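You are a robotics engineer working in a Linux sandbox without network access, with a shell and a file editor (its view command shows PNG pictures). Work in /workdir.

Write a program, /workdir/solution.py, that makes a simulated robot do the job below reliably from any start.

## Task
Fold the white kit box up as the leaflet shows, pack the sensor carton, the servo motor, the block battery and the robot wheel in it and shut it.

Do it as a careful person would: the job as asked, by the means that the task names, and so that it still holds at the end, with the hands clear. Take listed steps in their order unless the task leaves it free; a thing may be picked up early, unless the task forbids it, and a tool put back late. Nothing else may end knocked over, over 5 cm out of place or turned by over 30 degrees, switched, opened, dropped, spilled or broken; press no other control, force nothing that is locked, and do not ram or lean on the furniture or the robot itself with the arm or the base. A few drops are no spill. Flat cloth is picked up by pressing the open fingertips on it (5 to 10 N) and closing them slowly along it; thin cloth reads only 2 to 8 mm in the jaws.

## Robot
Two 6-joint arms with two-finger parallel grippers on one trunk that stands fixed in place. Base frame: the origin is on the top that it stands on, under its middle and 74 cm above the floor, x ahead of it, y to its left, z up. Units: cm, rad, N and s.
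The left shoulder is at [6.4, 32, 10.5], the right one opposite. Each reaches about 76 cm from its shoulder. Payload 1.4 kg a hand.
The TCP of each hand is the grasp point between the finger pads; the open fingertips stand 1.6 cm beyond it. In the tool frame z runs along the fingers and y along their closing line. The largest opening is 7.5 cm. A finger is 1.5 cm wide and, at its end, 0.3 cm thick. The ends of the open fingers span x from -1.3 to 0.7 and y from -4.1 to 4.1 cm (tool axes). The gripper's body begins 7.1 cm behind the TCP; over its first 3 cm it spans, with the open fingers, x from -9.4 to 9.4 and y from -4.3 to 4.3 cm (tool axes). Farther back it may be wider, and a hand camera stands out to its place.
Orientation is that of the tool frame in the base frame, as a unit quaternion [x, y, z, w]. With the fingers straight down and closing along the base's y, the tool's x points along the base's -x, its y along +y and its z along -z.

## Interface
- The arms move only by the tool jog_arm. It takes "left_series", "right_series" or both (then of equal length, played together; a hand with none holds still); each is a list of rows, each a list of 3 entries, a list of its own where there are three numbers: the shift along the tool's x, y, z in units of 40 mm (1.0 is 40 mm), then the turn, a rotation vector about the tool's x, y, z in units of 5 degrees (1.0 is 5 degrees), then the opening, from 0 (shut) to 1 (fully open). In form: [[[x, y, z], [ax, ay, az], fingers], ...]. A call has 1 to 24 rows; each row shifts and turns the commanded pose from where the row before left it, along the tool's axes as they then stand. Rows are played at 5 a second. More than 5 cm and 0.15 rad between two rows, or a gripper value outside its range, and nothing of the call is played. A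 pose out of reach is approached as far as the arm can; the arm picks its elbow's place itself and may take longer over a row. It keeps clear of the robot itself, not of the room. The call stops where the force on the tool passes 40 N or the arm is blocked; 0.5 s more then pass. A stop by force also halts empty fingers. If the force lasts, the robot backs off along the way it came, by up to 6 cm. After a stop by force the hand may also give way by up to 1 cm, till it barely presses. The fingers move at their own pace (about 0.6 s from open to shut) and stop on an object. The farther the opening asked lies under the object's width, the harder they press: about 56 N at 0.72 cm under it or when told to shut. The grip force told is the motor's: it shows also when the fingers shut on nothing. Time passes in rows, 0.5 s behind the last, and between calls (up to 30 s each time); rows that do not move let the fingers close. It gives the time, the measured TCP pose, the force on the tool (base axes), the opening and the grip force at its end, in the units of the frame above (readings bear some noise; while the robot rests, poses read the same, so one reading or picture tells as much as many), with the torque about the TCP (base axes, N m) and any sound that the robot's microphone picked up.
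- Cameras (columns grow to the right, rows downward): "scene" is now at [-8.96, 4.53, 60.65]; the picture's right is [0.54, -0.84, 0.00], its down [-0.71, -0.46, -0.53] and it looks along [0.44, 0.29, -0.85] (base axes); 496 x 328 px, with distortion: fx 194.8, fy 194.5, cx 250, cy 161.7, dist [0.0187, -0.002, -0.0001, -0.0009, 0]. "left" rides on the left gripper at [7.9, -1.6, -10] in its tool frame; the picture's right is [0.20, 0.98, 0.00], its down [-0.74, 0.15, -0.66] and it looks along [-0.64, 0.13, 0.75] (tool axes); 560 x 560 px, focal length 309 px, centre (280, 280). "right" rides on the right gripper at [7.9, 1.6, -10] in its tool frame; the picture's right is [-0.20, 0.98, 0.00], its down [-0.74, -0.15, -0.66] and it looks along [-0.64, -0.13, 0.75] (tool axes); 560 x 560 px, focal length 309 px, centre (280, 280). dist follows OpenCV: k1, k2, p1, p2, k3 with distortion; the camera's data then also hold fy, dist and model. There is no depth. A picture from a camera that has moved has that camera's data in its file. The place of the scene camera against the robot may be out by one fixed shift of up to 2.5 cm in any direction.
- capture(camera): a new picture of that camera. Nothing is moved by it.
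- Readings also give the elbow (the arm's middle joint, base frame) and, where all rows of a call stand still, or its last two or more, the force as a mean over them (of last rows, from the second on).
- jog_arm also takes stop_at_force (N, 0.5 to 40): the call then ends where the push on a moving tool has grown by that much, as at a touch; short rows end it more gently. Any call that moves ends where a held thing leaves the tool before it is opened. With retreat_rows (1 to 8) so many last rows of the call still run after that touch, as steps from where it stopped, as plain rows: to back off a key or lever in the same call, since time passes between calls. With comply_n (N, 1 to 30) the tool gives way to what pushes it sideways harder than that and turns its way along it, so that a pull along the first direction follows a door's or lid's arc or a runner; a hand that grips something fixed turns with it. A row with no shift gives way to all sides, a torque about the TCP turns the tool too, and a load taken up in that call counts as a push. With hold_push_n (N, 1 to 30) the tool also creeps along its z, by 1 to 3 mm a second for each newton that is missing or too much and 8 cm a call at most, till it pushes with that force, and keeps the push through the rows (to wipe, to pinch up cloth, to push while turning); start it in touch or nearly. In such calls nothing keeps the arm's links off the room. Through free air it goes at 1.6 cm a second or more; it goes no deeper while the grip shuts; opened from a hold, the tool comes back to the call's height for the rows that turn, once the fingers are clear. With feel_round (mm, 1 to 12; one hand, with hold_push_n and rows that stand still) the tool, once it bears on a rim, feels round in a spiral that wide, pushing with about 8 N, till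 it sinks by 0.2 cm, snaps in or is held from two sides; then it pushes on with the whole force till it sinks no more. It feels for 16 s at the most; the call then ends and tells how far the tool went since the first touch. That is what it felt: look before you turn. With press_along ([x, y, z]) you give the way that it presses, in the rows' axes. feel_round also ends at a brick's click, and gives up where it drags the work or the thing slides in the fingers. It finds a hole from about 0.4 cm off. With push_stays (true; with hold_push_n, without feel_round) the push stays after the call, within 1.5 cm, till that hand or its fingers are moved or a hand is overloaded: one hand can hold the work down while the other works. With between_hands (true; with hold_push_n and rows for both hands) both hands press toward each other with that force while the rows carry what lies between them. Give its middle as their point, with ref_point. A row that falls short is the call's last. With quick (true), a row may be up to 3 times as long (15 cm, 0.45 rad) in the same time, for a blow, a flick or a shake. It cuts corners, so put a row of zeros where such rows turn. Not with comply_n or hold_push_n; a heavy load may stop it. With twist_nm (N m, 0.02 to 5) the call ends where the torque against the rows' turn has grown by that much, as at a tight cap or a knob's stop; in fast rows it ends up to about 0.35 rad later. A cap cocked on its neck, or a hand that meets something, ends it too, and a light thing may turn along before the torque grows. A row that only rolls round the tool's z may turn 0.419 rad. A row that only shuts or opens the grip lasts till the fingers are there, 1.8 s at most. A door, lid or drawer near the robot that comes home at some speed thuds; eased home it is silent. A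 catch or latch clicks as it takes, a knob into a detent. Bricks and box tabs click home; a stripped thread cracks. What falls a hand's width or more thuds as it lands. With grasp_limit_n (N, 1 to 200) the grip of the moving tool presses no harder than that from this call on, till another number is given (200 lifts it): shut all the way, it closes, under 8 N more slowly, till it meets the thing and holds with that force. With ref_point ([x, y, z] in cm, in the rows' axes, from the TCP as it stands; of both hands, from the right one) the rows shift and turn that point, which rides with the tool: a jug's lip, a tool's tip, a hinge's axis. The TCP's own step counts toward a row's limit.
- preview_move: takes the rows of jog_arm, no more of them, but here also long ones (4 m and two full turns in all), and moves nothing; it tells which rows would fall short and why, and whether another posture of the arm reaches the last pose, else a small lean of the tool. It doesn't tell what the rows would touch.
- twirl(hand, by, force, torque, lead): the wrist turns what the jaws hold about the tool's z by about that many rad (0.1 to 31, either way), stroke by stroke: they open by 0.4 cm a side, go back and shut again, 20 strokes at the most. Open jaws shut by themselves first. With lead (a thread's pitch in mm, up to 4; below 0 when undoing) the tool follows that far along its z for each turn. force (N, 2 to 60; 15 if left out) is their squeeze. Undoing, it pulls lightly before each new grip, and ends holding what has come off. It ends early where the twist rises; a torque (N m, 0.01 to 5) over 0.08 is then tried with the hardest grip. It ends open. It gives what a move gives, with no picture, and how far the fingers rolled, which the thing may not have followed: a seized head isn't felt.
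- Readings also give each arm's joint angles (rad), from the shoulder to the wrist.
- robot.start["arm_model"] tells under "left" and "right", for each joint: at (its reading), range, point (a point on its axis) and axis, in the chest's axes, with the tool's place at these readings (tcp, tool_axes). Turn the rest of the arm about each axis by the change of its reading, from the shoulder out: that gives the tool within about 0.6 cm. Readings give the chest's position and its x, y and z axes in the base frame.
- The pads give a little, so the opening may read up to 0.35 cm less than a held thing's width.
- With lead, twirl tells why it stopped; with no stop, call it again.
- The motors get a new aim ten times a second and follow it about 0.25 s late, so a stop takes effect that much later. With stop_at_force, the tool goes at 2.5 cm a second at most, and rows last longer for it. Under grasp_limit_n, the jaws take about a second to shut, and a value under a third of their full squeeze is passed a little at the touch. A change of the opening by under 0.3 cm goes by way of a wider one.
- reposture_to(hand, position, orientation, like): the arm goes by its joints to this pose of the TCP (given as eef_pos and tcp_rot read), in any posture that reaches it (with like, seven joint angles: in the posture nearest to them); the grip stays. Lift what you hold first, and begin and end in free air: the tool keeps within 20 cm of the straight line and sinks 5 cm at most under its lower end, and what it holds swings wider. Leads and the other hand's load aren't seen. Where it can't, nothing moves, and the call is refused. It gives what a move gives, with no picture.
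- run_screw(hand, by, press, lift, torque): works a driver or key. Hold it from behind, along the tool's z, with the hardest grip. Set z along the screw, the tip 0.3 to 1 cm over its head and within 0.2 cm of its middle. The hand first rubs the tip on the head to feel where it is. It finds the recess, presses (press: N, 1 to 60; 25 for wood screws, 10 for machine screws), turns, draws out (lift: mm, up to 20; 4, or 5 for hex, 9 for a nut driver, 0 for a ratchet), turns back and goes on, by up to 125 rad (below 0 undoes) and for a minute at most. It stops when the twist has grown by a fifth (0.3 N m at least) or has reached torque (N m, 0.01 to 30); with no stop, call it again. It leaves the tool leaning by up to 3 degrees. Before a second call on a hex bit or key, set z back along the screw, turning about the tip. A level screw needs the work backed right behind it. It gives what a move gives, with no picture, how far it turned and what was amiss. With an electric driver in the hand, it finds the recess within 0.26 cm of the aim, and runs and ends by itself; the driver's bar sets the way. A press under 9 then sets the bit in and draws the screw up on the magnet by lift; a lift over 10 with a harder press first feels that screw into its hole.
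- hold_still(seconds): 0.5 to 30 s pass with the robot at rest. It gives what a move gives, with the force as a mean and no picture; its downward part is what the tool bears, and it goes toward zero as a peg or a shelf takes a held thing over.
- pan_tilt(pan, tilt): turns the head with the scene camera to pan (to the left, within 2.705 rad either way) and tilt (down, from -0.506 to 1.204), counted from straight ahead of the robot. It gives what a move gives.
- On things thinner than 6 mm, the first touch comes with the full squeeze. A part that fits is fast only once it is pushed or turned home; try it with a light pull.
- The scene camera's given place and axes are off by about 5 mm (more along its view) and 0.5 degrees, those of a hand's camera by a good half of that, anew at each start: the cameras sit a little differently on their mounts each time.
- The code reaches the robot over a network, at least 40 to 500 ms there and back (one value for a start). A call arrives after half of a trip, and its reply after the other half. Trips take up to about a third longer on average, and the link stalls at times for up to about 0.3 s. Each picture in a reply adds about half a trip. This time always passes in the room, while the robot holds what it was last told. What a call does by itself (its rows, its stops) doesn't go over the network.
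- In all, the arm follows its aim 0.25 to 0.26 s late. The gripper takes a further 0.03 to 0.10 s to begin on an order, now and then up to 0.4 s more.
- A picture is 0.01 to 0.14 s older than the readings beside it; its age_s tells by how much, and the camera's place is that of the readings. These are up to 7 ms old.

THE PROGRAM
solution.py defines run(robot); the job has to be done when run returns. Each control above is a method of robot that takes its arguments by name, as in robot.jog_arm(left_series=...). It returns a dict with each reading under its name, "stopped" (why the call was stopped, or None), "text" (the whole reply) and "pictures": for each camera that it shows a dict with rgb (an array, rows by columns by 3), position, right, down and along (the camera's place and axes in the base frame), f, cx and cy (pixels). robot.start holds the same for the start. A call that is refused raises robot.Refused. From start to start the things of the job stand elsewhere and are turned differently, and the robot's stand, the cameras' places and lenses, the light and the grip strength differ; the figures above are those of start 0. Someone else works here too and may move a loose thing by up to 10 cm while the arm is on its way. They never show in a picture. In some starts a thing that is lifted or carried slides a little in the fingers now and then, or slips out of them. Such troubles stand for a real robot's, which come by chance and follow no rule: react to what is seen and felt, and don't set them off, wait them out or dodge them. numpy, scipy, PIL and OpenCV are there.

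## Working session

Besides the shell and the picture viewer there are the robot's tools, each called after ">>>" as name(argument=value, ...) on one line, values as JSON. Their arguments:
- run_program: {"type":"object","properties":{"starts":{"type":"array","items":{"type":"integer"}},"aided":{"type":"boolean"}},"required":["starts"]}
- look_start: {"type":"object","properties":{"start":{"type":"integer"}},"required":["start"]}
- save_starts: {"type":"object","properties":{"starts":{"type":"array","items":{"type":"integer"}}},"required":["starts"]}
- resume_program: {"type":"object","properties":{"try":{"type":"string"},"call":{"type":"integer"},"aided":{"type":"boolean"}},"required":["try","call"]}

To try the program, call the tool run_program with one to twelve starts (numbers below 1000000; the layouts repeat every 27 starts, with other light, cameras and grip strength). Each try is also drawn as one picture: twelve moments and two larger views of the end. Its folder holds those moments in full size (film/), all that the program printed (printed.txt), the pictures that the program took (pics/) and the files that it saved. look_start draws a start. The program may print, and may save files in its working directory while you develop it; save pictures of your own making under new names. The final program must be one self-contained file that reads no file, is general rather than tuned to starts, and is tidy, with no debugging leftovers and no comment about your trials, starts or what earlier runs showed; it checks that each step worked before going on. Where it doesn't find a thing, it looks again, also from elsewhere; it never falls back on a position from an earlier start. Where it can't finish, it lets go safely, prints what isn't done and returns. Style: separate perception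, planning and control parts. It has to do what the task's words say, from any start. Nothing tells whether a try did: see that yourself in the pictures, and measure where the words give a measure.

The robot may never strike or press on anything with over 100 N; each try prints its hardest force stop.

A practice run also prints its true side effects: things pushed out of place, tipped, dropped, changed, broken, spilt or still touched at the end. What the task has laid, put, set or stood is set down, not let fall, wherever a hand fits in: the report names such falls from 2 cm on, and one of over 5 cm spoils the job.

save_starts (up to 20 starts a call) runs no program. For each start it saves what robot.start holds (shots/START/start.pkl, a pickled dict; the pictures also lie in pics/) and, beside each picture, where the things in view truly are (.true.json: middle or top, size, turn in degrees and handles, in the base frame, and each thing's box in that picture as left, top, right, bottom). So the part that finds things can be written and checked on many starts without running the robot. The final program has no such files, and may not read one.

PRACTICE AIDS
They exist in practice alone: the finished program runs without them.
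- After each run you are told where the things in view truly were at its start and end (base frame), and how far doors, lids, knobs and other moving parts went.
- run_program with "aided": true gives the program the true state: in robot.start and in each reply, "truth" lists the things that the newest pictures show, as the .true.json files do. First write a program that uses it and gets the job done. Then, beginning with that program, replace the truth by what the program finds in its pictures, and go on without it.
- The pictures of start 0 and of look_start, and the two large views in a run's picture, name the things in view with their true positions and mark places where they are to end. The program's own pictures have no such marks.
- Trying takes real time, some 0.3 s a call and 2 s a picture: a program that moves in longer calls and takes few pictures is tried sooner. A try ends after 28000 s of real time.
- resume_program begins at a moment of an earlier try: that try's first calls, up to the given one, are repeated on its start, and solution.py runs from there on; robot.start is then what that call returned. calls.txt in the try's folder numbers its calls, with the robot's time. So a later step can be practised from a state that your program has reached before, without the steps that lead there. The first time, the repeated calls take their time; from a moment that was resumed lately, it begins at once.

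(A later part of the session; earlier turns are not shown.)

```bash
cd /workdir && cat >> /tmp/r57.py <<'E'
P=raised_panels([E.angles])
def parts(q):
    b=arm_balls('right',q,0.); return np.round([room.fixed_clearance(*b),body_clearance('right',*b)+1,room.box_clearance(*b,P),mutual_clearance(b,o)-.5],1)
print('goal',parts(PARKED))
p,R=forward('right',q['right'])
for d in (1,2,4,7):
  for w in (Z,-R[:,2]):
    qq,m=inverse('right',p+d*w,R); print(d,qq,round(m,2),parts(qq))
for t in np.linspace(0,1,8): print(parts(q['right']+t*(PARKED-q['right'])),end=' ')
E
python3 /tmp/r57.py | tail -12
```

```text
597 capture {'camera': 'left'}
598 jog t1557.0  l n3 tip[ 7.43  0.18 11.71] F[-1.  1. -1.] w0.00 g38  
goal [ 6.4 11.9  0.9 12.2]
1 [-0.88 -0.11  2.    1.5   1.14  0.16] 0.04 [ 6.4  5.5  1.5 18.9]
1 [-0.9  -0.1   2.    1.5   1.14  0.14] 0.03 [ 6.4  5.3  1.5 19.3]
2 [-0.88 -0.11  1.96  1.54  1.14  0.16] -0.0 [ 6.4  5.6  1.5 19.2]
2 [-0.91 -0.09  1.95  1.54  1.15  0.12] -0.01 [ 6.4  5.3  1.6 19.5]
4 [-0.88 -0.11  1.88  1.62  1.14  0.16] -0.08 [ 6.4  6.1  1.5 19.4]
4 [-0.95 -0.07  1.87  1.62  1.16  0.08] -0.09 [ 6.4  5.4  1.6 19.5]
7 [-0.88 -0.1   1.75  1.74  1.14  0.16] -0.2 [ 6.4  7.2  1.5 19.4]
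7 [-1.   -0.03  1.72  1.75  1.17  0.03] -0.21 [ 6.4  6.1  1.7 19.6]
[ 6.4  5.4  1.5 18.7] [ 6.4  5.8  1.3 18.1] [ 6.4  6.4  1.1 17.5] [ 6.4  7.2  0.9 16.7] [ 6.4  8.1  0.7 15.9] [ 6.4  9.2  0.8 14.9] [ 6.4 10.5  0.8 13.5] [ 6.4 11.9  0.9 12.2] 
```

```bash
cd /workdir && python3 - <<'E'
import sys; sys.path.insert(0,'tools')
from ed import *
sub('src/c_plan.py',"for count, spread in ((120, 0.3), (400, 0.45)):","for count, spread, margin in ((120, 0.3, margin), (400, 0.5, margin), (300, 0.3, np.clip(ends.min() - 0.5, 0.2, 1))):")

# --- perception
sub('src/b_track.py',"self.rng.uniform(-3, 125 if len(group) == 1 else 100, ((120, 1200, 5000)[len(group) - 1], len(group)))",
 "self.rng.uniform(-60 if group[0] in FRONT_EARS + BACK_EARS else -3, 125 if len(group) == 1 else 100,\n                                                 ((160, 1200, 5000)[len(group) - 1], len(group)))")
sub('src/b_track.py',"for name in wanted), edges.weight.sum()","for name in wanted if name in hinges), edges.weight.sum()")
sub('src/b_track.py',"def fit_box(self, view, hand, q):","def fit_box(self, view, hand, q, least_support):")
sub('src/b_track.py',"fit.support < 0.6 or","fit.support < least_support or")
sub('src/b_track.py',"""    def expect(self, name""","""    def doubt_everything(self):
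        self.box_may_have_moved(1.8, 0.1)
        self.angle_spread = {name: spread and max(spread, 5) for name, spread in self.angle_spread.items()}

    def expect(self, name""")
sub('src/e_job.py',"""        seen = self.estimate.fit_box(self.view, hand, q)
        if seen is False:
            self.estimate.box_may_have_moved(1.8, 0.1)
            seen = self.estimate.fit_box(self.view, hand, q)
""","""        seen = self.estimate.fit_box(self.view, hand, q, 0.63)
        if seen is False:
            self.estimate.doubt_everything()
            seen = self.estimate.fit_box(self.view, hand, q, 0.52)
""")
sub('src/e_job.py',"""        matches = 0
        for tried in range(5):""","""        matches, believed = 0, self.estimate.x[36:].copy()
        for tried in range(7):""")
sub('src/e_job.py',"""            if not seen and tried and not matches:
                self.refind_box()
""","""            if not matches and tried % 2:
                self.refind_box()
            elif not matches and tried:
                self.estimate.place_box(believed, 1.5, 0.08)
""")
sub('src/e_job.py',"""                return
            if not matches and tried % 2:""","""                return
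            if matches and tried > 3:
                return
            if not matches and tried % 2:""")
sub('src/e_job.py',"""        if not matches:
            raise Failed('the box does not show as it should')""","""        raise Failed('the box does not show as it should')""")
sub('src/e_job.py',"""            if seen and (matches > 1 or all(self.estimate.angle_spread[name] < limit for name, limit in sure.items())):
                return
            if matches and tried > 3:
                return
""","""            if matches > 1 or matches and (tried > 3 or all(self.estimate.angle_spread[name] < limit for name, limit in sure.items())):
                return
""")

# --- folds
sub('src/c_shapes.py',"""        return sum(angles[hinge] for hinge in FRONT_PARTS) < 9 if name == 'inner wall' else angles[name] < 11 and free_to_bend(angles, name)""",
"""        if name == 'inner wall':
            return sum(angles[hinge] for hinge in FRONT_PARTS) < 11 and max(angles[ear] for ear in FRONT_EARS) < 40
        return angles[name] < 11 and free_to_bend(angles, name)""")
sub('src/c_shapes.py',"(143, 85, ('bottom',), 22)","(139, 83, ('bottom',), 22)")
sub('src/c_shapes.py',"""        self.outcome = {name: (rest, 12)}
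""","""        self.outcome = {name: (rest, 12), **{ear: (angles[ear], 5) for ear in FRONT_EARS + BACK_EARS if PANELS[ear].parent == name}}
""")
sub('src/c_shapes.py',"self.outcome = dict.fromkeys(FRONT_PARTS, (90, 3))","self.outcome = {'front wall': (90, 2), 'wall top': (82, 3), 'inner wall': (97, 3), **dict.fromkeys(WALLS + FRONT_EARS, (89, 2))}")
sub('src/e_job.py',"""        self.follow(hand, [stops[-1].but(place=stops[-1].place + offset, force=9 * unit(stops[-1].force))] * 2)
""","""        return stops[-1].shifted(offset)

    def lean_on(self, hand, stop, seconds):
        \"\"\"Brings a hand to a stop against the spring of the card and keeps it there, with whatever force that takes.\"\"\"
        way, force, until = unit(stop.force), 0.8 * np.linalg.norm(stop.force), self.arms.reading['time'] + seconds + 2
        while (left := until - self.arms.reading['time']) > 0.5:
            self.follow(hand, [stop.but(force=force * way)])
            lag, give = (vector @ self.estimate.heading @ way for vector in self.arms.lag_and_give(hand, *self.on_box([stop.but(force=way)])))
            before, force = force, np.clip(force + (abs(lag) > 0.08) * lag / (give + 0.05), 0, 11)
            self.note('lean %.2f %.1f' % (lag, force))
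            if force == before:
                self.arms.wait(np.clip(left - 1, 0.5, 5))
""")
sub('src/e_job.py',"""        (self.steer if closer else self.follow)(hand, arc)
        self.note('bent', hand)
        if task.dwell:
            self.arms.wait(task.dwell)
            self.note('held', hand)
        self.end(hand, leave, task.outcome)
""","""        self.follow(hand, arc)
        self.note('bent', hand)
        if task.dwell:
            self.arms.wait(task.dwell)
        self.end(hand, leave, task.outcome)

    def overbend(self, task):
        hand, (closer, arc, leave) = self.begin(task)
        self.follow(hand, closer)
        self.lean_on(hand, self.steer(hand, arc), task.dwell)
        self.note('held', hand)
        self.end(hand, leave, task.outcome)
""")
sub('src/e_job.py',"""        hand, (*closer, arc, leave) = self.begin(task)
        for leg in closer:
            self.follow(hand, leg)
""","""        hand, (arc, leave) = self.begin(task)
""")
sub('src/e_job.py',"Overbend: self.bend","Overbend: self.overbend")
E
python3 /tmp/r57.py | sed -n 6p; grep -n "confirm(hand" src/e_job.py; cat mim/go.py | head -40; cat exp/p2.py; sed -i 's/E.fit_box(v,hand,q)/E.fit_box(v,hand,q,.52)/' tools/fits.py tools/showfit.py; tools/o.sh 045 55 1500 1900 | cut -c1-130 | head -40
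```

```text
[array([-0.1 , -0.1 ,  1.6 ,  1.2 ,  1.57,  0.  ])] 0.6170766353607178
283:            self.confirm(hand)
327:        self.confirm(hand, [name for name in task.outcome if name not in WALLS or name == task.name])
614:        self.confirm(hand)
# usage: go.py exp/file.py [python kwargs for Sim]
import os; os.environ["OMP_NUM_THREADS"]=os.environ["OPENBLAS_NUM_THREADS"]="1"
import sys,glob,traceback; sys.path[:0]=['/workdir/mim','/workdir/tools']
from sim import Sim; from mont import mont
src=''.join(open(f).read() for f in sorted(glob.glob('/workdir/src/[a-e]_*.py'))+['/workdir/dev/harness.py']+sys.argv[1].split(','))
open('/tmp/mimsrc.py','w').write(src); exec(compile(src,'/tmp/mimsrc.py','exec'))
for kw in sys.argv[2:] or ['']:
    kw=eval('dict(%s)'%kw); ARG=kw.pop('arg',None); sim=Sim(**{**globals().get('SIM',{}),**kw}); d=Dev(Rec(sim),sim); print('---',kw,ARG)
    try: main(d)
    except Exception: traceback.print_exc(limit=-2)
if d.ims: mont(d.ims,'/workdir/view/a.png',4,labels=['']*99)
import numpy as np
def items(box):
    a=np.radians(box[2]-90); R=np.array([[np.cos(a),-np.sin(a)],[np.sin(a),np.cos(a)]])
    return {n:(*(np.array(box[:2])+R@PARTS[n][1]),box[2]) for n in PARTS}
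BOX=(24,-2,320)
SIM=dict(box=BOX,items=items(BOX),angles={'right side':88,'left side':88,'right front ear':90,'left front ear':90,'right back ear':88,'left back ear':88,'front wall':90,'wall top':90,'inner wall':90,'right lid wing':100,'left lid wing':100,'lid flap':100,'back wall':45},catch=True)
def main(d):
    d.park_both(); d.CONTACTS=0.3
    t=LidShut(d.angles,'lid'); hand,(arc,lower,press,leave)=d.begin(t)
    for i in range(0,len(arc),6): d.follow(hand,arc[i:i+6]); d.note('arc',hand)
    d.arms.wait(6); d.note('wait',hand); o=OTHER[hand]
    for s in through(way_into(d.holding.pop(o))[::-1],2): d.follow(o,[s]); d.note('out',hand)
    d.park(o); d.note('parked',hand)
    for i in range(0,len(lower),3): d.follow(hand,lower[i:i+3]); d.note('low',hand)
    d.follow(hand,press); d.note('pr',hand); d.follow(hand,leave); d.note('left',hand)
see sensor carton [27.33 61.08] -23 0.97 t1516 
see servo motor [23.43 53.22] 329 0.97 t1516 
== pack sensor carton t1516 
see sensor carton [27.43 61.12] -23 0.97 t1520 
ready t1528 [1.2 l 90 0 90] 
taken t1531 [58.8 -1.5 0.8] F[0 -0 -2.] w5.25 
down t1546 [1.8 -3.1 0.4] F[1 -1 -4.] w5.25 box [26.6, 2.4] -178.0
== pack servo motor t1549 box [26.6, 2.4] -178.0
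see servo motor [23.58 53.49] 328 0.97 t1554 
ready t1562 [0.5 l 90 -30 90] 
taken t1565 [51 2.3 0.7] F[2 -1 -4.] w4.03 
BLOCKED the servo motor is not between the fingers t1565 
see servo motor [23.69 53.23] -33 0.95 t1578 
== pack servo motor t1578 
see servo motor [23.83 53.05] 326 0.41 t1582 
see servo motor [23.73 53.11] -32 0.94 t1584 
== pack servo motor t1584 
see servo motor [23.84 53.01] 322 0.38 t1588 
see servo motor [23.83 53.15] 328 0.95 t1591 
== pack servo motor t1591 
see servo motor [23.8 52.97] 324 0.40 t1594 
see servo motor [23.88 53.11] 328 0.95 t1597 
== pack servo motor t1597 
see servo motor [23.76 53 ] -36 0.38 t1600 
see servo motor [23.8 53.15] 328 0.93 t1603 
== pack servo motor t1603 
see servo motor [23.76 52.94] -36 0.39 t1606 
see servo motor [23.73 53.08] 328 0.95 t1609 
== pack servo motor t1609 
see servo motor [23.84 53 ] 325 0.39 t1613 
see servo motor [23.77 53.08] 328 0.95 t1616 
== pack servo motor t1616 
see servo motor [23.84 53.05] 324 0.41 t1620 
see servo motor [23.84 53.15] -32 0.93 t1623 
== pack servo motor t1623 
see servo motor [23.8 52.97] 324 0.40 t1626 
see servo motor [23.77 53.07] -32 0.95 t1629 
== pack servo motor t1629 
see servo motor [23.8 53.01] -36 0.37 t1633 
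see servo motor [23.84 53.15] -32 0.95 t1635 
```

```bash
cd /workdir && cat > /tmp/v55.py <<'E'
import sys; sys.path.insert(0,'tools')
from lib import *
from mont import mont
log,st=load('045_start55'); t=0; ims=[]
for i,(n,k,r) in enumerate(log):
    t=r.get('time',t)
    if n=='capture' and (1550<t<1556 or 1579<t<1589):
        p=r['pictures'][k['camera']]; v=View(p); im=v.rgb[...,::-1].copy(); m=coloured(v,'servo motor'); ims.append(im.copy()); im[m]=(0,255,255); ims.append(im); print(i,t)
mont([ims[0],ims[2],ims[3]],'view/m.png',3,.7)
E
python3 /tmp/v55.py
```

```text
625 1554.0
638 1581.5
640 1584.5
642 1587.5
```

View /workdir/view/m.png

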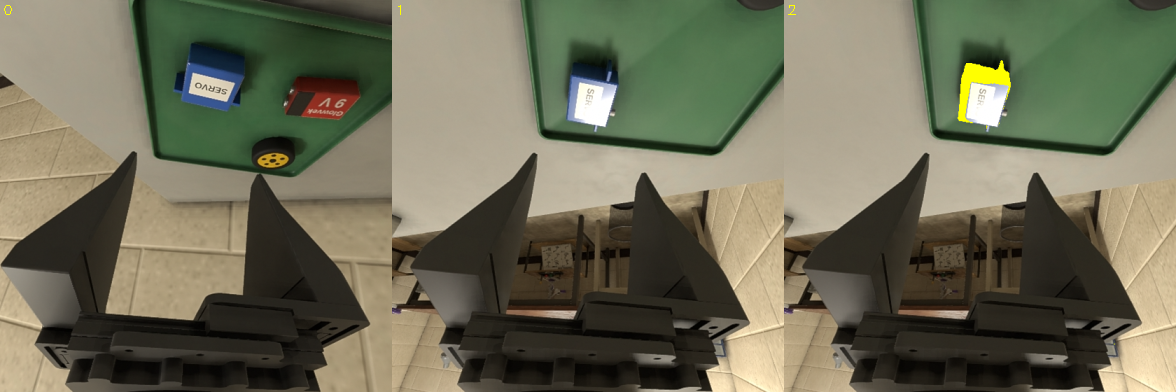

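```bash
cd /workdir && python3 - <<'E'
import sys; sys.path.insert(0,'tools')
from ed import *
sub('src/b_zscene.py',"""view.hidden[crop] == 0

""","""view.hidden[crop] == 0
    hull = cv2.fillConvexPoly(np.zeros(seen.shape, np.uint8), cv2.convexHull(cv2.findNonZero(seen.astype(np.uint8))), 1)
    seen |= (hull > 0) & (view.rgb[crop].min(2) > 130)  # labels and glare

""")
sub('src/c_shapes.py',"""    def grip(self, yaw, lean):
        \"\"\"The stop that takes it""","""    def narrowest(self, yaw):
        \"\"\"The least that the fingers may span on it: they can miss the servo's thin flange.\"\"\"
        return self.across(yaw) - 1.45 * (self.name == 'servo motor' and yaw % 180 > 0)

    def grip(self, yaw, lean):
        \"\"\"The stop that takes it""")
sub('src/c_shapes.py',"down = free.but(opening=free.opening - 1.9)","down = free.but(opening=self.part.narrowest(yaw) - 1.4)")
sub('src/e_job.py',"shut = grip.but(opening=part.across(option[0]) - 1.4)","shut = grip.but(opening=part.narrowest(option[0]) - 1.4)")
sub('src/e_job.py',"if abs(self.arms.width(hand) + 0.2 - part.across(option[0])) > 0.65:","if not part.narrowest(option[0]) - 0.85 < self.arms.width(hand) < part.across(option[0]) + 0.45:")
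sub('src/e_job.py',"""        self.choice, self.task = (worth, hand, option), task
        self.let_go(hand)
""","""        self.choice, self.task = (worth, hand, option), task
        self.planner.distrust(task, hand, option, 0.3)
        self.let_go(hand)
""")
sub('src/e_job.py',"self.confirm(hand, [name for name in task.outcome if name not in WALLS or name == task.name])","self.confirm(hand, task.hinges)")
sub('src/c_shapes.py',"""        self.name, self.outcome = name, {}
""","""        self.name, self.outcome = name, {}
        self.hinges = next((group for group in HINGE_GROUPS if name in group), ())
""")
sub('src/c_shapes.py',"        self.name, self.outcome = name, {name: (87, 4)}","        self.name, self.outcome = name, {name: (87, 4)}")
# slides: keep to poses where a hand can grip a wall, and standing card clear of the arms' feet
sub('src/c_plan.py',"""        feet = [np.linalg.norm(points[..., :2] - foot[:2], axis=-1) - 5 for foot in (0 * X, shoulder('left'), shoulder('right'))]
        return np.min(things + [0 * points[..., 0] + 50], 0), np.min(feet, 0)""",
"""        feet = np.min([np.linalg.norm(points[..., :2] - foot[:2], axis=-1) - 5 for foot in (0 * X, shoulder('left'), shoulder('right'))], 0)
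        return np.min(things + [np.where(points[..., 2] > 1.5, feet - 0.5, 50)], 0), feet""")
sub('src/c_zplanner.py',"""        toll += np.maximum(np.hypot(self.poses[:, 0] - 24, self.poses[:, 1] / 2.2) - 9, 0) / 2
""","""        reach = self.reach(Slide(estimate.angles, np.zeros((1, 3))))
        toll += np.maximum(np.hypot(self.poses[:, 0] - 24, self.poses[:, 1] / 2.2) - 9, 0) / 3 + 8 * np.clip(1 - reach, 0, 2)
        self.free &= reach > 0.8
""")
sub('src/c_zplanner.py',"""    def promising(self, tasks):""","""    def reach(self, slide):
        \"\"\"How well the better hand can grip a wall at each pose.\"\"\"
        margins = [np.zeros(len(self.poses))]
        for hand, (_, option) in itertools.product(HANDS, slide.options[::2]):
            grip = slide.legs(*option)[1][0]
            tcp, axes = self.placed(grip.tcp[None])[:, 0], turn(Z, self.poses[:, 2]) @ grip.axes
            nearest_corner = np.linalg.norm((tcp[:, None] + np.array([(-9, 0, -8), (9, 0, -11)]) @ np.swapaxes(axes, 1, 2) - shoulder(hand))[..., :2], axis=2).min(1)
            margins.append(np.minimum(10 * inverse(hand, tcp, axes)[1], nearest_corner - 12))
        return np.max(margins, 0)

    def promising(self, tasks):""")
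sub('src/e_job.py',"""            if self.planner.choose(task)[0] > -0.3:
                break
""","""            if self.planner.choose(task)[0] > -0.3:
                break
        else:
            self.planner.lenience += 0.35
""")
# leaflet: not where the robot, the box or the tray stands
sub('src/b_zscene.py',"def find_leaflet(views, edges):\n    \"\"\"The corners of the leaflet, which stands like a tent, and how clearly it shows.\"\"\"",
 "def find_leaflet(views, edges, taken):\n    \"\"\"The corners of the leaflet, which stands like a tent clear of the places that are taken, and how clearly it shows.\"\"\"")
sub('src/b_zscene.py',"""    pose, clarity = match_outline(views, brightness(views), points, ways, poses)""","""    poses = poses[(abs((taken - (poses * [1, 1, 0])[:, None]) @ turn(Z, poses[:, 2])) - LEAFLET[1])[..., :2].max(2).min(1) > 3]
    pose, clarity = match_outline(views, brightness(views), points, ways, poses)""")
sub('src/e_job.py',"find_leaflet(views, edges)","find_leaflet(views, edges, np.array([0 * X, *map(shoulder, HANDS), self.estimate.origin, tray * [1, 1, 0]]))")
sub('src/e_job.py',"if box_shows > 0.5 and tray_shows > 0.4:","if box_shows > 0.5 and tray_shows > 0.4 and (leaflet_shows > 0.4 or tilt != 1.1):")
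E
grep -n "hinges" src/c_shapes.py
cat > /tmp/leaf.py <<'E'
import sys; sys.path.insert(0,'/workdir/tools')
from scan import *
def one(run):
    views,T=scans(run); views=views[:7]
    for v in views: hide_robot(v,[])
    edges=table_edges(views); box,bs=find_box(views,{k:0. for k in HINGES},edges); tray,ts=find_tray(views,edges)
    for v in views: v.hide(set_at(np.vstack([p.outline for p in PANELS.values()])@np.eye(2,3),box))
    L,s=find_leaflet(views,edges,np.array([0*X,*map(shoulder,HANDS),box*[1,1,0],tray*[1,1,0]]))
    t=[v for k,v in T.items() if 'leaflet' in k]
    return '%s %s %.2f true %s edges %s'%(run[-11:],L.mean(0)[:2].round(),s,t and t[0]['centre'],edges[:,2].round())
import multiprocessing as mp
for r in mp.Pool(2).map(one,sorted(glob.glob('/workdir/runs/045_*'))+sorted(glob.glob('/workdir/runs/044_*'))): print(r)
E
time python3 /tmp/leaf.py
```

```text
114:    `outcome` has the angles that hinges are expected to be left at, with their spreads.
122:        self.hinges = next((group for group in HINGE_GROUPS if name in group), ())
169:        self.hinges = ('wall top', name) if name == 'inner wall' else (name,)
170:        self.start, self.end = max(sum(angles[hinge] for hinge in self.hinges), 0), 43 if name in WALLS else 53
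171:        self.outcome = {hinge: (0.4 * self.end / len(self.hinges), 9) for hinge in self.hinges}
174:        self.backed, self.still = [self.anchor + self.SPAN * self.out], {**angles, **{hinge: 0 for hinge in self.hinges}}
045_start54 [-21.  35.] 0.60 true [-21.9, 35.2, 13.3] edges [38. 42. 40. 84.]
045_start55 [-16.  31.] 0.61 true [] edges [38. 42. 38. 84.]
045_start57 [-25. -15.] 0.51 true [] edges [38. 40. 76. 44.]
045_start61 [ 50. -22.] 0.44 true [51.4, -22.1, 13.3] edges [ 6. 70. 76. 42.]
045_start64 [-18.  -6.] 0.58 true [] edges [32. 46. 74. 50.]
045_start65 [ 53. -18.] 0.61 true [52.6, -17.5, 13.3] edges [  6. 106.  80.  44.]
045_start67 [-19.   2.] 0.47 true [] edges [40. 40. 50. 74.]
045_start69 [-20.  19.] 0.45 true [] edges [38. 42. 40. 86.]
045_start73 [ 55. -13.] 0.58 true [56.0, -12.5, 13.3] edges [  6. 106.  78.  32.]
045_start74 [-23.   9.] 0.47 true [] edges [38. 40. 50. 74.]
045_start75 [-15. -30.] 0.60 true [] edges [28. 50. 78. 44.]
045_start79 [-27.   3.] 0.45 true [] edges [40. 40. 70. 54.]
044_start27 [-23.  34.] 0.63 true [-21.9, 35.2, 13.3] edges [40. 40. 38. 84.]
044_start28 [-16.  30.] 0.44 true [] edges [38. 40. 38. 82.]
044_start29 [-21.  23.] 0.52 true [] edges [44. 34. 44. 78.]
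044_start34 [ 51. -23.] 0.65 true [51.4, -22.1, 13.3] edges [ 8. 74. 78. 44.]
044_start35 [-22.  19.] 0.50 true [] edges [38. 40. 38. 84.]
044_start36 [-27.  16.] 0.44 true [] edges [44. 34. 64. 58.]
044_start38 [ 53. -17.] 0.63 true [52.6, -17.5, 13.3] edges [ 6. 98. 80. 44.]
044_start40 [-18.   3.] 0.57 true [] edges [38. 40. 48. 74.]
044_start42 [-21.  17.] 0.55 true [] edges [38. 40. 38. 84.]
044_start46 [ 56. -12.] 0.66 true [56.0, -12.5, 13.3] edges [  6. 108.  78.  44.]
044_start48 [-14. -30.] 0.63 true [] edges [28. 50. 78. 42.]
044_start52 [-27.   2.] 0.45 true [] edges [38. 40. 68. 54.]
real	2m57.727s
user	5m24.791s
sys	0m1.863s
```

```bash
cd /workdir && python3 - <<'E'
import sys,re; sys.path.insert(0,'/workdir/tools')
from lib import *
for s in (65,55):
    log,st=load('045_start%d'%s); t=0; G=collections.Counter(); N=collections.Counter(); prev='start'; pics=0
    for n,k,r in log[1:]:
        N[n]+=1; pics+=len(r.get('pictures',{}))
        if 'time' in r:
            dur={'jog_arm':lambda:max(len(v) for v in k.values() if isinstance(v,list))*.2+.75,'hold_still':lambda:k['seconds']+.3,'pan_tilt':lambda:1.2}[n]()
            G['move']+=dur; G['after '+prev]+=r['time']-t-dur; t=r['time']
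        prev=n
    print(s,t,{k:round(v) for k,v in G.items()},dict(N),pics)
E
ls -la --time-style=full-iso runs/045_start*/out.txt runs/045_start*/solution.py runs/045_start*/log.pkl | awk '{print $7,$9}' | cut -c1-8,19-60 | paste - - - ; nproc; cat /sys/fs/cgroup/cpu.max 2>/dev/null
```

```text
65 1849.7 {'move': 1398, 'after start': 2, 'after capture': 386, 'after jog_arm': 64, 'after hold_still': 0} {'pan_tilt': 40, 'capture': 158, 'jog_arm': 601, 'hold_still': 10} 158
55 1758.9 {'move': 1242, 'after start': 1, 'after capture': 394, 'after jog_arm': 120, 'after hold_still': 2} {'pan_tilt': 17, 'capture': 171, 'jog_arm': 549, 'hold_still': 10} 171
07:04:11 runs/045_start54/log.pkl	07:04:11 runs/045_start54/out.txt	06:41:10 runs/045_start54/solution.py
07:29:50 runs/045_start55/log.pkl	07:29:50 runs/045_start55/out.txt	06:41:11 runs/045_start55/solution.py
07:30:26 runs/045_start57/log.pkl	07:30:26 runs/045_start57/out.txt	06:41:11 runs/045_start57/solution.py
06:43:41 runs/045_start61/log.pkl	06:43:41 runs/045_start61/out.txt	06:41:08 runs/045_start61/solution.py
06:56:58 runs/045_start64/log.pkl	06:56:58 runs/045_start64/out.txt	06:40:41 runs/045_start64/solution.py
07:31:00 runs/045_start65/log.pkl	07:31:00 runs/045_start65/out.txt	06:41:33 runs/045_start65/solution.py
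06:52:05 runs/045_start67/log.pkl	06:52:05 runs/045_start67/out.txt	06:40:43 runs/045_start67/solution.py
06:55:22 runs/045_start69/log.pkl	06:55:22 runs/045_start69/out.txt	06:40:43 runs/045_start69/solution.py
06:56:03 runs/045_start73/log.pkl	06:56:02 runs/045_start73/out.txt	06:41:32 runs/045_start73/solution.py
07:00:59 runs/045_start74/log.pkl	07:00:59 runs/045_start74/out.txt	06:41:35 runs/045_start74/solution.py
07:04:20 runs/045_start75/log.pkl	07:04:20 runs/045_start75/out.txt	06:40:43 runs/045_start75/solution.py
06:54:15 runs/045_start79/log.pkl	06:54:15 runs/045_start79/out.txt	06:41:30 runs/045_start79/solution.py
2
```

```bash
cd /workdir && cat > exp/m1.py <<'E'
SIM=dict(box=(24,-12,100))
def main(d):
    d.park_both(); d.fold_up(STAGES[:1])
E
(time timeout 500 python3 mim/go.py exp/m1.py) > /tmp/m1.txt 2>&1 &
cat > /tmp/d79.py <<'E'
import sys; sys.path.insert(0,'/workdir/tools')
from scan import *
run='/workdir/runs/045_start79'
views,T=scans(run); views=views[:7]
for v in views: hide_robot(v,[])
log,st=load('045_start79'); i=[i for i,(n,k,r) in enumerate(log) if 'time' in r and r['time']<185][-1]; E=estimate_at(st,i+1)
edges=table_edges(views); room=Room(E); room.furnish(edges,[beyond(e,edges,views) for e in edges]); print(edges,room.walls)
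room.solids['tray']=Solid(set_at(block(TRAY_SIZE+[1,1,1.2]),find_tray(views,edges)[0])); L=find_leaflet(views,edges,np.array([0*X]))[0]; room.solids['leaflet']=Solid(L)
pickle.dump((edges,room.walls,{k:v.faces for k,v in room.solids.items()}),open('/tmp/room79.pkl','wb'))
P=Planner(E,room); tasks=list(itertools.islice(agenda(E.angles,STAGES,('side',-1),collections.Counter()),4))
t=time.time(); M=Moves(E,room); print('moves',time.time()-t,M.free.sum())
for node in itertools.islice(M.promising(tasks),14):
    w=P.worth_at(tasks,M.poses[node]); print(M.poses[node]*[1,1,57.3],round(M.cost[node]),np.round(w,1),end=' ')
    if w:
        nodes=[node]
        while M.before[nodes[-1]]>=0: nodes.append(M.before[nodes[-1]])
        print([tuple((M.poses[n]*[1,1,57.3]).round().astype(int).tolist()) for n in nodes[::-3]])
    else: print()
E
python3 /tmp/d79.py; wait; cut -c1-150 /tmp/m1.txt | grep -v "^steer" | head -60
```

```text
[[ 0.72 -0.69 39.5 ]
 [-0.72  0.69 40.5 ]
 [ 0.69  0.72 69.5 ]
 [-0.69 -0.72 54.5 ]] [array([ 0.72, -0.69, 39.  ]), array([-0.69, -0.72, 54.  ])]
moves 1.9219942092895508 39
[ 14.   -12.   320.02] 82 [] 
[ 16. -16.  50.] 218 [1.  0.7] [(16, -20, 310), (22, -20, 340), (22, -22, 10), (18, -20, 40)]
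[ 14.   -14.    70.01] 235 [1.4 0.5] [(16, -20, 310), (22, -20, 340), (22, -22, 10), (18, -20, 40), (14, -14, 60)]
[ 22.   -16.   120.01] 365 [0.5 0.5 0.6] [(16, -20, 310), (22, -20, 340), (22, -22, 10), (18, -20, 40), (14, -14, 60), (16, -12, 90), (20, -16, 110)]
[ 24.   -20.   130.01] 369 [] 
[ 20.   -14.   140.01] 369 [] 
[ 18.   -16.   110.01] 361 [1.1 0.5] [(16, -20, 310), (22, -20, 340), (22, -22, 10), (18, -20, 40), (14, -14, 60), (16, -12, 90), (18, -16, 110)]
[ 20.   -18.   160.01] 374 [1.1 0.7] [(16, -20, 310), (22, -20, 340), (22, -22, 10), (18, -20, 40), (14, -14, 60), (16, -12, 90), (20, -16, 120), (20, -16, 150)]
[ 16.   -16.   130.01] 368 [0.5 0.1] [(16, -20, 310), (22, -20, 340), (22, -22, 10), (18, -20, 40), (14, -14, 60), (16, -12, 90), (18, -16, 120)]
[ 22.   -18.   140.01] 369 [0.2 0.6] [(16, -20, 310), (22, -20, 340), (22, -22, 10), (18, -20, 40), (14, -14, 60), (16, -12, 90), (20, -16, 120)]
[ 18.   -16.   150.01] 371 [0.4 0.7] [(16, -20, 310), (22, -20, 340), (22, -22, 10), (18, -20, 40), (14, -14, 60), (16, -12, 90), (20, -16, 120), (18, -16, 150)]
--- {} None
== EdgeLift ('side', 1) t3 
ready   t7 [1.5 r 1 0 0] 
touch   t13 [0.2 9.8 0.2] F[  0.  -3. -24.] w5.45 [ 0.2 12.5  0.1] [0.2 7.1 0.3] g14 S+=2 box [ 0.  -0.3 -0. ] [-0. -0. -1.]
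lifted  t16 [0.2 9.3 1.6] F[  1.  -6. -19.] w5.16 [ 0.2 11.6  2.7] [0.2 7.  0.4] g8 S+=8 box [ 0.  -0.4 -0. ] [-0. -0. -1.]
left    t20 [-0.2  8.7 10.9] F[-0. -0. -1.] w-0.12 
== EdgeLift ('side', 1) t20 
ready   t24 [1.4 r 1 0 -3.5] 
touch   t29 [ 3.7 10.   0.2] F[  1.  -3. -26.] w5.37 [ 3.7 12.7  0.1] [3.7 7.3 0.3] g13 S+=10
lifted  t32 [3.7 9.7 1.4] F[  1.  -5. -20.] w5.18 [ 3.7 12.1  2.4] [3.7 7.3 0.4] g2 S+=37
left    t36 [ 0.1  4.6 11.5] F[ 0. -1.  2.] w-0.12 S+=13
== Overbend ('side', 1) t36 
ready   t45 [2.6 l 0 28 0] hold [0. 0.] lean 30 
lean 0.43 6.2 t55 S+=130
lean 0.39 7.7 t56 
lean 0.34 9.0 t56 S+=132
lean 0.30 10.1 t57 fe+=-2
lean 0.27 11.0 t58 
lean 0.25 11.0 t59 S+=133
lean 0.23 11.0 t60 be+=-2
lean 0.22 11.0 t62 
lean 0.21 11.0 t63 
lean 0.21 11.0 t65 
lean 0.20 11.0 t66 
lean 0.19 11.0 t68 
lean 0.19 11.0 t69 
lean 0.18 11.0 t71 
lean 0.18 11.0 t72 
lean 0.17 11.0 t74 
lean 0.17 11.0 t75 
lean 0.16 11.0 t77 
held    t78 [-0.6  6.1  2.5] F[  0.  -8. -10.] w-0.12 
left    t83 [ 4.1 11.4 14.6] F[0. 1. 1.] w-0.12 S+=71 fe+=-0
== EdgeLift ('side', -1) t83 
ready   t92 [1.5 r -1 0 0] 
touch   t97 [-0.1 -9.7  0.2] F[ -0.   4. -29.] w6.54 [-0.1 -6.4  0.3] [ -0.1 -13.    0. ] g20  box [ 0.  -0.2 -0. ] [ 0.  0. -0.]
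lifted  t100 [ 0.  -9.4  1.6] F[  0.   4. -20.] w5.16 [ 0.  -7.1  0.4] [  0.  -11.7   2.8] g8 S-=5 box [ 0.   0.3 -0. ] [ 0. -0.  1.]
left    t104 [ -0.3 -11.3  14.2] F[-1.  2.  4.] w-0.12 
== EdgeLift ('side', -1) t104 
ready   t108 [1.4 r -1 0 3.5] be+=-0
touch   t114 [  3.4 -10.    0.2] F[ -0.   4. -31.] w6.11 [ 3.4 -7.   0.3] [  3.4 -13.1   0. ] g22  box [ 0.  -0.3 -0. ] [ 0.  0. -0.]
lifted  t116 [ 3.5 -9.8  1.5] F[  0.   4. -22.] w5.25 [ 3.5 -7.4  0.4] [  3.5 -12.2   2.5] g2 S-=35
left    t121 [ 3.6 -9.  14. ] F[-1.  1.  3.] w-0.12 S-=12
== Overbend ('side', -1) t121 
ready   t136 [2.5 r 135 28 0] hold [4. 0.] lean 30 
lean 0.34 6.7 t147 S-=133 fe-=-2
lean 0.34 8.9 t148 
lean 0.30 10.8 t148 be-=-1
lean 0.27 11.0 t149 
lean 0.26 11.0 t150 
lean 0.25 11.0 t152 
lean 0.24 11.0 t153 
lean 0.24 11.0 t155 
lean 0.23 11.0 t156 
lean 0.22 11.0 t158 
lean 0.22 11.0 t159 
lean 0.21 11.0 t161 
lean 0.21 11.0 t162 
lean 0.20 11.0 t164  box [-0.   0.2 -0. ] [ 0.  0. -0.]
lean 0.20 11.0 t165  box [-0.   0.2 -0. ] [ 0.  0. -0.]
```

```bash
cd /workdir && python3 - <<'E'
import sys; sys.path.insert(0,'tools')
from ed import *
sub('src/e_job.py',"(give + 0.05), 0, 11)","(give + 0.05), 0, 13)")
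sub('src/e_job.py',"            self.note('lean %.2f %.1f' % (lag, force))\n","")
sub('src/e_job.py',"        self.note('held', hand)\n        self.end(hand, leave, task.outcome)\n\n    def square","        self.note('held', hand)\n        self.end(hand, leave, task.outcome)\n\n    def square")
sub('src/c_zplanner.py',"self.free = (things > 2) & (feet > 0.5) & (self.footing > 1)","self.free = (things > 1.5) & (feet > -3) & (self.footing > 1)")
sub('src/c_zplanner.py',"+ 2 * np.maximum(1.5 - feet, 0) +","+ np.maximum(1 - feet, 0) +")
sub('src/c_zplanner.py',"""            return -np.inf, None
        ways = self.ways(task)""","""            return -np.inf, None
        if self.room.card_room(self.estimate.origin + task.sweep @ self.estimate.heading.T)[1].min(initial=9) < 0.5:
            return -np.inf, None
        ways = self.ways(task)""")
sub('src/c_shapes.py',"""    @functools.cached_property
    def paths(self):""","""    @functools.cached_property
    def sweep(self):
        \"\"\"The corners of the card that it raises.\"\"\"
        moved = [list(PANELS)[i] for hinge in self.hinges for i in CARRIED[hinge]]
        corners = np.vstack([np.zeros(3)] + [panel.outline @ R[:, :2].T + t for panel, R, t, *_ in raised_panels(self.states + [self.after], moved)])
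        return corners[corners[:, 2] > 2]

    @functools.cached_property
    def paths(self):""")
E
cat > tools/rooms.py <<'E'
import sys; sys.path.insert(0,'/workdir/tools')
from scan import *
def one(run):
    views,T=scans(run); views=views[:7]
    for v in views: hide_robot(v,[])
    edges=table_edges(views); kinds=[beyond(e,edges,views) for e in edges]; box,bs=find_box(views,{k:0. for k in HINGES},edges); tray,ts=find_tray(views,edges)
    for v in views: v.hide(set_at(np.vstack([p.outline for p in PANELS.values()])@np.eye(2,3),box))
    L,s=find_leaflet(views,edges,np.array([0*X,*map(shoulder,HANDS),box*[1,1,0],tray*[1,1,0]]))
    log=pickle.load(open(run+'/log.pkl','rb'))
    for n,k,r in log[:60]:
        for t in r.get('truth',[]): T.setdefault(t['name'],t)
    return int(run.split('start')[1])%27,dict(edges=edges,kinds=kinds,box=box,tray=tray,leaflet=L,parts={n:(T[n]['centre'],T[n].get('yaw',0)) for n in PARTS if n in T},start={k:v for k,v in log[0][2].items() if k not in('pictures','truth')})
import multiprocessing as mp,os
R=pickle.load(open('/workdir/tools/rooms.pkl','rb')) if os.path.exists('/workdir/tools/rooms.pkl') else {}
todo={int(r.split('start')[1])%27:r for g in sys.argv[1:] for r in sorted(glob.glob('/workdir/runs/'+g)) if os.path.exists(r+'/log.pkl')}
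for k,v in mp.Pool(2).map(one,[r for k,r in todo.items() if k not in R]): R[k]=v; print(k,v['kinds'],v['box'].round(1),v['tray'].round(1),v['leaflet'].mean(0).round(),len(v['parts']))
pickle.dump(R,open('/workdir/tools/rooms.pkl','wb')); print(sorted(R))
E
cat > tools/dry.py <<'E'
# the whole plan with ideal outcomes and no physics: finds planning dead ends
import sys; sys.path.insert(0,'/workdir/tools')
from lib import *
import traceback
ROOMS=pickle.load(open('/workdir/tools/rooms.pkl','rb'))
class FakeArms(Arms):
    forced=None
    def joints(s,h): return s.goal[h] if hasattr(s,'goal') else Arms.joints(s,h)
    def width(s,h): return s.forced if s.forced else s.opening[h] if hasattr(s,'opening') else 7.5
    def play(s,aims,grip_limit=None):
        for h,p in aims.items(): s.aim[h],s.opening[h]=p[-1]
    def settle(s,*a): pass
    def wait(s,t): pass
class Dry(Job):
    def __init__(s,layout,seed):
        s.R=R=ROOMS[layout]; robot=type('R',(),dict(start=dict(R['start'],time=0)))(); Job.__init__(s,robot); s.arms=FakeArms(robot,s.estimate); s.out=[]; s.rng=np.random.default_rng(seed); s.t0=time.process_time()
        s.estimate.x[:36]=np.r_[Estimate.ARM_SPREAD,Estimate.ARM_SPREAD]*s.rng.normal(size=36); s.estimate.covariance*=.02
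    def scan_room(s):
        R=s.R; s.room.furnish(R['edges'],R['kinds']); s.estimate.place_box(R['box'],.1,.01); s.place_tray(R['tray']); L=R['leaflet']; s.room.solids['leaflet']=Solid(L+unit(L-L.mean(0)))
    def calibrate(s,h): pass
    def check_tray(s,v): pass
    def views_of(s,*a): pass
    def look(s,h):
        s.estimate.angle_spread={k:v and .7 for k,v in s.estimate.angle_spread.items()}; return True
    def steer(s,h,stops): s.follow(h,stops); return stops[-1]
    def lean_on(s,*a): pass
    def roll_front(s,task):
        s.arms.forced=.8
        try: Job.roll_front(s,task)
        finally: s.arms.forced=None
    def latch_front(s,h,p,t):
        r=Job.latch_front(s,h,p,t); s.arms.clicks+=2; return r
    def hand_view(s,h): return None
    def see_part(s,v,n):
        if n in s.packed: return s.on_table(PARTS[n][1]),s.estimate.x[38]+np.pi/2
        c,y=s.R['parts'].get(n,(s.R['tray'],0)); return np.array([*c[:2],.4]),np.radians(y)
    def overlook(s,*a): Job.overlook(s,*a); return True
    def take(s,h,p,o):
        s.arms.forced=p.across(o[0])-.1
        try: return Job.take(s,h,p,o)
        finally: s.arms.forced=None
    def note(s,tag,hand=None):
        if tag.startswith('=='): w=tag.split(); s.out.append(w[1][:5]+':'+''.join(x.strip("(',)")[:2] for x in w[2:]))
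        elif tag=='ready' and s.choice: s.out[-1]+='[%.1f]'%s.choice[0]
        elif tag.startswith('goal'): s.out.append('\n   >'+' '.join(tag[5:].replace('. ',' ').split()))
        elif tag.startswith('BLOCK'): s.out.append('\n   !!'+tag[8:])
        if time.process_time()-s.t0>700: raise Failed('cpu')
def one(a):
    d=Dry(*a)
    try: d.carry_out()
    except Exception: d.out.append(traceback.format_exc(limit=-3))
    print('L%d/%d cpu %.0f moves %d: %s'%(*a,time.process_time()-d.t0,sum(o.startswith('\n   >') for o in d.out),' '.join(d.out)),flush=True)
if __name__=='__main__':
    import multiprocessing as mp
    seed=int(sys.argv[2]); mp.Pool(int(sys.argv[1])).map(one,[(int(l),seed) for l in sys.argv[3:]] or [(l,seed) for l in sorted(ROOMS)],1)
E
time python3 tools/rooms.py '041_start[3-6]' '041_start1[02]' '041_start2[23]' '044_*' '045_*'
```

```text
3 ['wall', 'floor', 'bench', 'wall'] [ 20.1 -13.9   6. ] [26.7 11.8  0.4] [-25. -15.   9.] 4
4 ['wall', 'floor', 'bench', 'wall'] [ 22.5 -21.    0.3] [32.5 11.   1.6] [-18. -13.   9.] 4
5 ['wall', 'floor', 'bench', 'wall'] [ 24.1 -11.3   6.1] [24.1 15.2  1.2] [-21. -14.   9.] 4
6 ['wall', 'floor', 'bench', 'wall'] [ 25.9 -10.9   0.2] [26.9 24.9  1.2] [-18.  -7.   9.] 4
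10 ['wall', 'floor', 'bench', 'wall'] [ 28.8 -19.3   0.8] [30.4 28.2  0.4] [-18.  -6.   9.] 4
12 ['wall', 'floor', 'bench', 'wall'] [ 24.7 -15.3   6. ] [22.2 15.9 -0. ] [-21. -28.   9.] 4
22 ['wall', 'floor', 'bench', 'wall'] [ 23.2 -18.7   6.3] [22.3  7.7  1.6] [-21. -12.   9.] 4
23 ['wall', 'floor', 'bench', 'wall'] [ 23.3 -15.2   0.2] [24.5 17.6  0.4] [-19. -28.   9.] 4
0 ['wall', 'floor', 'bench', 'wall'] [24.6 19.1  0.2] [23.7 53.8  1. ] [-21.  35.   9.] 4
1 ['wall', 'floor', 'bench', 'wall'] [24.4 22.8  1. ] [19.2 58.4  1.1] [-16.  31.   9.] 4
2 ['wall', 'floor', 'bench', 'wall'] [19.2 13.6  1.1] [16.5 58.6  0.1] [-21.  23.   9.] 4
7 ['floor', 'wall', 'wall', 'bench'] [ 16.9 -11.7   4.7] [ 18.6 -57.8   1. ] [ 50. -22.   9.] 4
8 ['wall', 'floor', 'bench', 'wall'] [21.1 21.   0.3] [13.4 54.8  0.8] [-22.  19.   9.] 4
9 ['wall', 'floor', 'bench', 'wall'] [ 14.5 -13.    0.2] [34.9  5.9  1.1] [-27.  16.   9.] 4
11 ['floor', 'wall', 'wall', 'bench'] [20.7 -8.9  4.3] [ 19.  -56.4   0.1] [ 53. -18.   9.] 4
13 ['wall', 'floor', 'bench', 'wall'] [24.7 14.9  5.7] [22.6 48.9 -0.2] [-19.   2.   9.] 4
15 ['wall', 'floor', 'wall', 'wall'] [27.3 17.9  1.9] [25.4 64.8  0.2] [-20.  19.   9.] 4
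19 ['floor', 'wall', 'wall', 'bench'] [ 17.3 -11.8   5.4] [ 16.8 -57.7   0.1] [ 55. -13.   9.] 4
21 ['wall', 'floor', 'bench', 'wall'] [ 28.7 -23.    1.4] [29.3 22.5  0.1] [-15. -30.   9.] 4
25 ['wall', 'floor', 'bench', 'wall'] [ 17.3 -18.5   5.5] [38.7  7.8  0.3] [-27.   3.   9.] 4
20 ['wall', 'floor', 'bench', 'wall'] [27.2 13.8  0. ] [17.8 47.9  0.4] [-23.   9.   9.] 4
[0, 1, 2, 3, 4, 5, 6, 7, 8, 9, 10, 11, 12, 13, 15, 19, 20, 21, 22, 23, 25]
real	3m24.151s
user	6m3.254s
sys	0m3.534s
```

```bash
cd /workdir && time timeout 570 python3 tools/dry.py 2 0 5 9 2>&1 | cut -c1-400
```

```text
Not done: fold the box up, pack the parts, shut the lid (the side is out of reach).
L9/0 cpu 11 moves 7: EdgeL:si1[1.0] move:si1 
   >None 0.0 0 EdgeL:si-1[-0.5] move:si1 
   >None 0.0 0 move:si1 
   >None 0.0 0 move:si1 
   >None 0.0 0 move:si1 
   >None 0.0 0 move:si1 
   >None 0.0 0 move:si1 
   >None 0.0 0
L5/0 cpu 170 moves 4: EdgeL:si1[0.7] Overb:si1[2.5] EdgeL:si-1[1.5] Overb:si-1[2.4] move:inwa 
   >[ 22 -14 30.] 3.0 19[1.5] EdgeL:inwa[0.5] EarFo:frea1[1.4] EarFo:frea-1[1.6] move:baea1 
   >[ 24 -8 170.01] 3.3 15[1.5] EarFo:baea1[2.3] EarFo:baea-1[2.0] move:frwa 
   >[ 20 -16 110.01] 1.8 37[1.5] Front:frwa[1.1] EdgeL:wi1[0.6] EdgeL:wi-1[1.1] EdgeL:fl[1.4] move:wi1 
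   >[ 14 -6 140.01] 4.0 11[1.5] Overb:wi1[1.7] Overb:wi-1[2.3] Overb:fl[2.3] LidLi:bawa[1.6] LidSw:bawa[0.9] pack:seca[1.1] pack:semo[0.9] pack:blba[0.4] pack:rowh[0.8] LidSh:li[0.8]
real	2m52.403s
user	2m57.772s
sys	0m4.398s
```

```bash
cd /workdir && cat > /tmp/l9.py <<'E'
import sys; sys.path.insert(0,'/workdir/tools')
from dry import *
d=Dry(9,0); d.scan_room(); d.park_both(); print(d.estimate.x[36:], ROOMS[9]['tray'])
for s in (1,-1):
    t=EdgeLift(d.angles,('side',s)); print('lift',s,d.planner.choose(t)[0]); 
    A={**d.angles,('side',s):15}; t=Overbend(A,('side',s)); print('over',s,d.planner.choose(t)[0],len(d.planner.ways(t)),[(round(w[0],1),w[1],w[2]) for w in d.planner.ways(t)[:4]], d.room.card_room(d.estimate.origin+t.sweep@d.estimate.heading.T)[1].min(), [len(d.planner.holds(h,t)[0]) for h in HANDS]); why(d,t,2)
print({SHORT[k]:(d.estimate.origin+d.estimate.heading@[*p.outline.mean(0),0]).round()[:2].tolist() for k,p in PANELS.items()})
E
python3 /tmp/l9.py; ls runs/044_start36/pics | head -20
```

```text
[ 14.47 -12.95   0.19] [34.89  5.89  1.12]
lift 1 0.9666666666666667
over 1 -inf 6 [(np.float64(0.7), 'left', (180, 8, 30)), (np.float64(0.3), 'left', (180, 18, 30)), (np.float64(0.3), 'right', (90, 8, 0)), (np.float64(-0.1), 'left', (180, 8, 15))] -0.4771952376075541 [256, 589]
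1.6 left (180, 8, 30) [(2.0, 0), (1.6, 1), (2.9, 13), (3.0, 0)] 14 [ 1.13 -0.02  2.03  1.13  1.03 -1.82]
0.9 right (90, 8, 0) [(1.7, 0), (4.6, 1), (0.9, 0), (3.0, 0)] 14 [ 1.47  0.56  1.3   1.41  1.61 -0.29]
lift -1 -0.5222266745515637
over -1 -inf 5 [(np.float64(0.5), 'right', (135, 8, -15)), (np.float64(0.1), 'right', (135, 18, -15)), (np.float64(-0.1), 'right', (90, 18, -30)), (np.float64(-0.3), 'right', (135, 8, -30))] -0.8514565463650934 [365, 709]
1.2 right (135, 8, -15) [(2.2, 0), (3.1, 1), (1.2, 1), (3.0, 0)] 14 [-0.14 -0.15  2.22  1.36  1.52  0.45]
0.6 right (90, 8, -30) [(0.6, 13), (3.0, 1), (2.1, 5), (3.0, 0)] 14 [ 0.05 -0.07  2.23  1.52  1.51  1.41]
{'b': [14.0, -13.0], 'FW': [23.0, -11.0], 'WT': [26.0, -11.0], 'IW': [28.0, -10.0], 'BW': [6.0, -15.0], 'LID': [-3.0, -16.0], 'FL': [-11.0, -18.0], 'S+': [12.0, -3.0], 'fe+': [22.0, -1.0], 'be+': [3.0, -4.0], 'W+': [-3.0, -6.0], 'S-': [16.0, -23.0], 'fe-': [26.0, -22.0], 'be-': [7.0, -25.0], 'W-': [1.0, -25.0]}
000_left.json
000_left.png
000_right.json
000_right.png
000_scene.json
000_scene.png
002_scene.json
002_scene.png
004_scene.json
004_scene.png
006_scene.json
006_scene.png
008_scene.json
008_scene.png
010_scene.json
010_scene.png
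012_scene.json
012_scene.png
014_scene.json
014_scene.png
```

```bash
cd /workdir && python3 - <<'E'
import sys; sys.path.insert(0,'tools')
from ed import *
sub('src/c_zplanner.py',"""        if self.room.card_room(self.estimate.origin + task.sweep @ self.estimate.heading.T)[1].min(initial=9) < 0.5:
            return -np.inf, None
        ways = self.ways(task)""","""        cramped = max(0.5 - self.room.card_room(self.estimate.origin + task.sweep @ self.estimate.heading.T)[1].min(initial=9), 0)
        ways = [(worth - 1.5 * cramped, *way) for worth, *way in self.ways(task)]""")
sub('src/c_plan.py',"axis=-1) - 5 for foot in (0 * X, shoulder('left'), shoulder('right'))], 0)","axis=-1) - radius\n                       for foot, radius in ((0 * X, 3.8), (shoulder('left'), 5), (shoulder('right'), 5))], 0)")
E
python3 /tmp/l9.py | grep -E "^(lift|over)" | cut -c1-60; time timeout 500 python3 tools/dry.py 2 0 9 25 2>&1 | cut -c1-400
```

```text
lift 1 0.9666666666666667
over 1 1.6181357366337275 6 [(np.float64(0.7), 'left', (180,
lift -1 -0.5222266745515637
over -1 -0.4850541504870496 5 [(np.float64(0.5), 'right', (1
L25/0 cpu 208 moves 6: EdgeL:si1[0.1] Overb:si1[2.0] move:si-1 
   >[ 14 -10 30.] 4.1 8[-0.1] EdgeL:si-1[1.4] Overb:si-1[2.5] EdgeL:inwa[1.0] EarFo:frea1[1.7] EarFo:frea-1[1.1] move:baea1 
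   >[ 22 -22 130.01] 3.0 19[1.1] EarFo:baea1[2.1] EarFo:baea-1[2.1] move:frwa 
   >[ 14 -10 30.] 1.7 39[1.0] Front:frwa[0.9] EdgeL:wi1[0.2] move:wi1 
   >[ 14 14 100.01] 4.0 5[0.2][1.5] Overb:wi1[1.4] EdgeL:wi-1[1.5] Overb:wi-1[2.2] EdgeL:fl[1.1] Overb:fl[2.4] LidLi:bawa[1.3] move:bawa 
   >[ 16 8 110.01] 1.1 3[1.5] LidSw:bawa[1.8] pack:seca[0.4] pack:semo[0.3] pack:blba[1.5] pack:rowh[0.9] move:li 
   >[ 22 -6 290.02] 0.7 8[0.7][1.5] LidSh:li[1.0]
Not done: fold the box up, pack the parts, shut the lid (the wing is out of reach).
L9/0 cpu 242 moves 13: EdgeL:si1[1.0] Overb:si1[1.6] move:si-1 
   >[ 14 -12 130.01] 2.3 30[0.6][-0.3] 
   !!the hands do not reach it EdgeL:si-1[1.4] Overb:si-1[2.1] move:inwa 
   >[ 14 -8 330.02] 2.0 26[0.5] EdgeL:inwa[0.4] EarFo:frea1[1.4] move:frea-1 
   >[ 22 -12 330.02] 1.2 35[1.5] EarFo:frea-1[2.0] move:baea1 
   >[ 16 16 240.02] 1.1 30[1.3] EarFo:baea1[1.7] move:baea-1 
   >[ 12 -12 90.01] 0.8 34[0.8][1.1] EarFo:baea-1[1.0] move:frwa 
   >[ 18 -14 350.03] 0.9 31[-0.0] Front:frwa[1.3] move:wi1 
   >[ 18 -14 300.02] 2.2 31[1.5] EdgeL:wi1[0.7] Overb:wi1[2.0] move:wi-1 
   >None 0.0 59 move:wi-1 
   >None 0.0 59 move:wi-1 
   >None 0.0 59 move:wi-1 
   >None 0.0 59 move:wi-1 
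   >None 0.0 59 move:wi-1 
   >None 0.0 59
real	4m7.925s
user	7m19.693s
sys	0m11.514s
```

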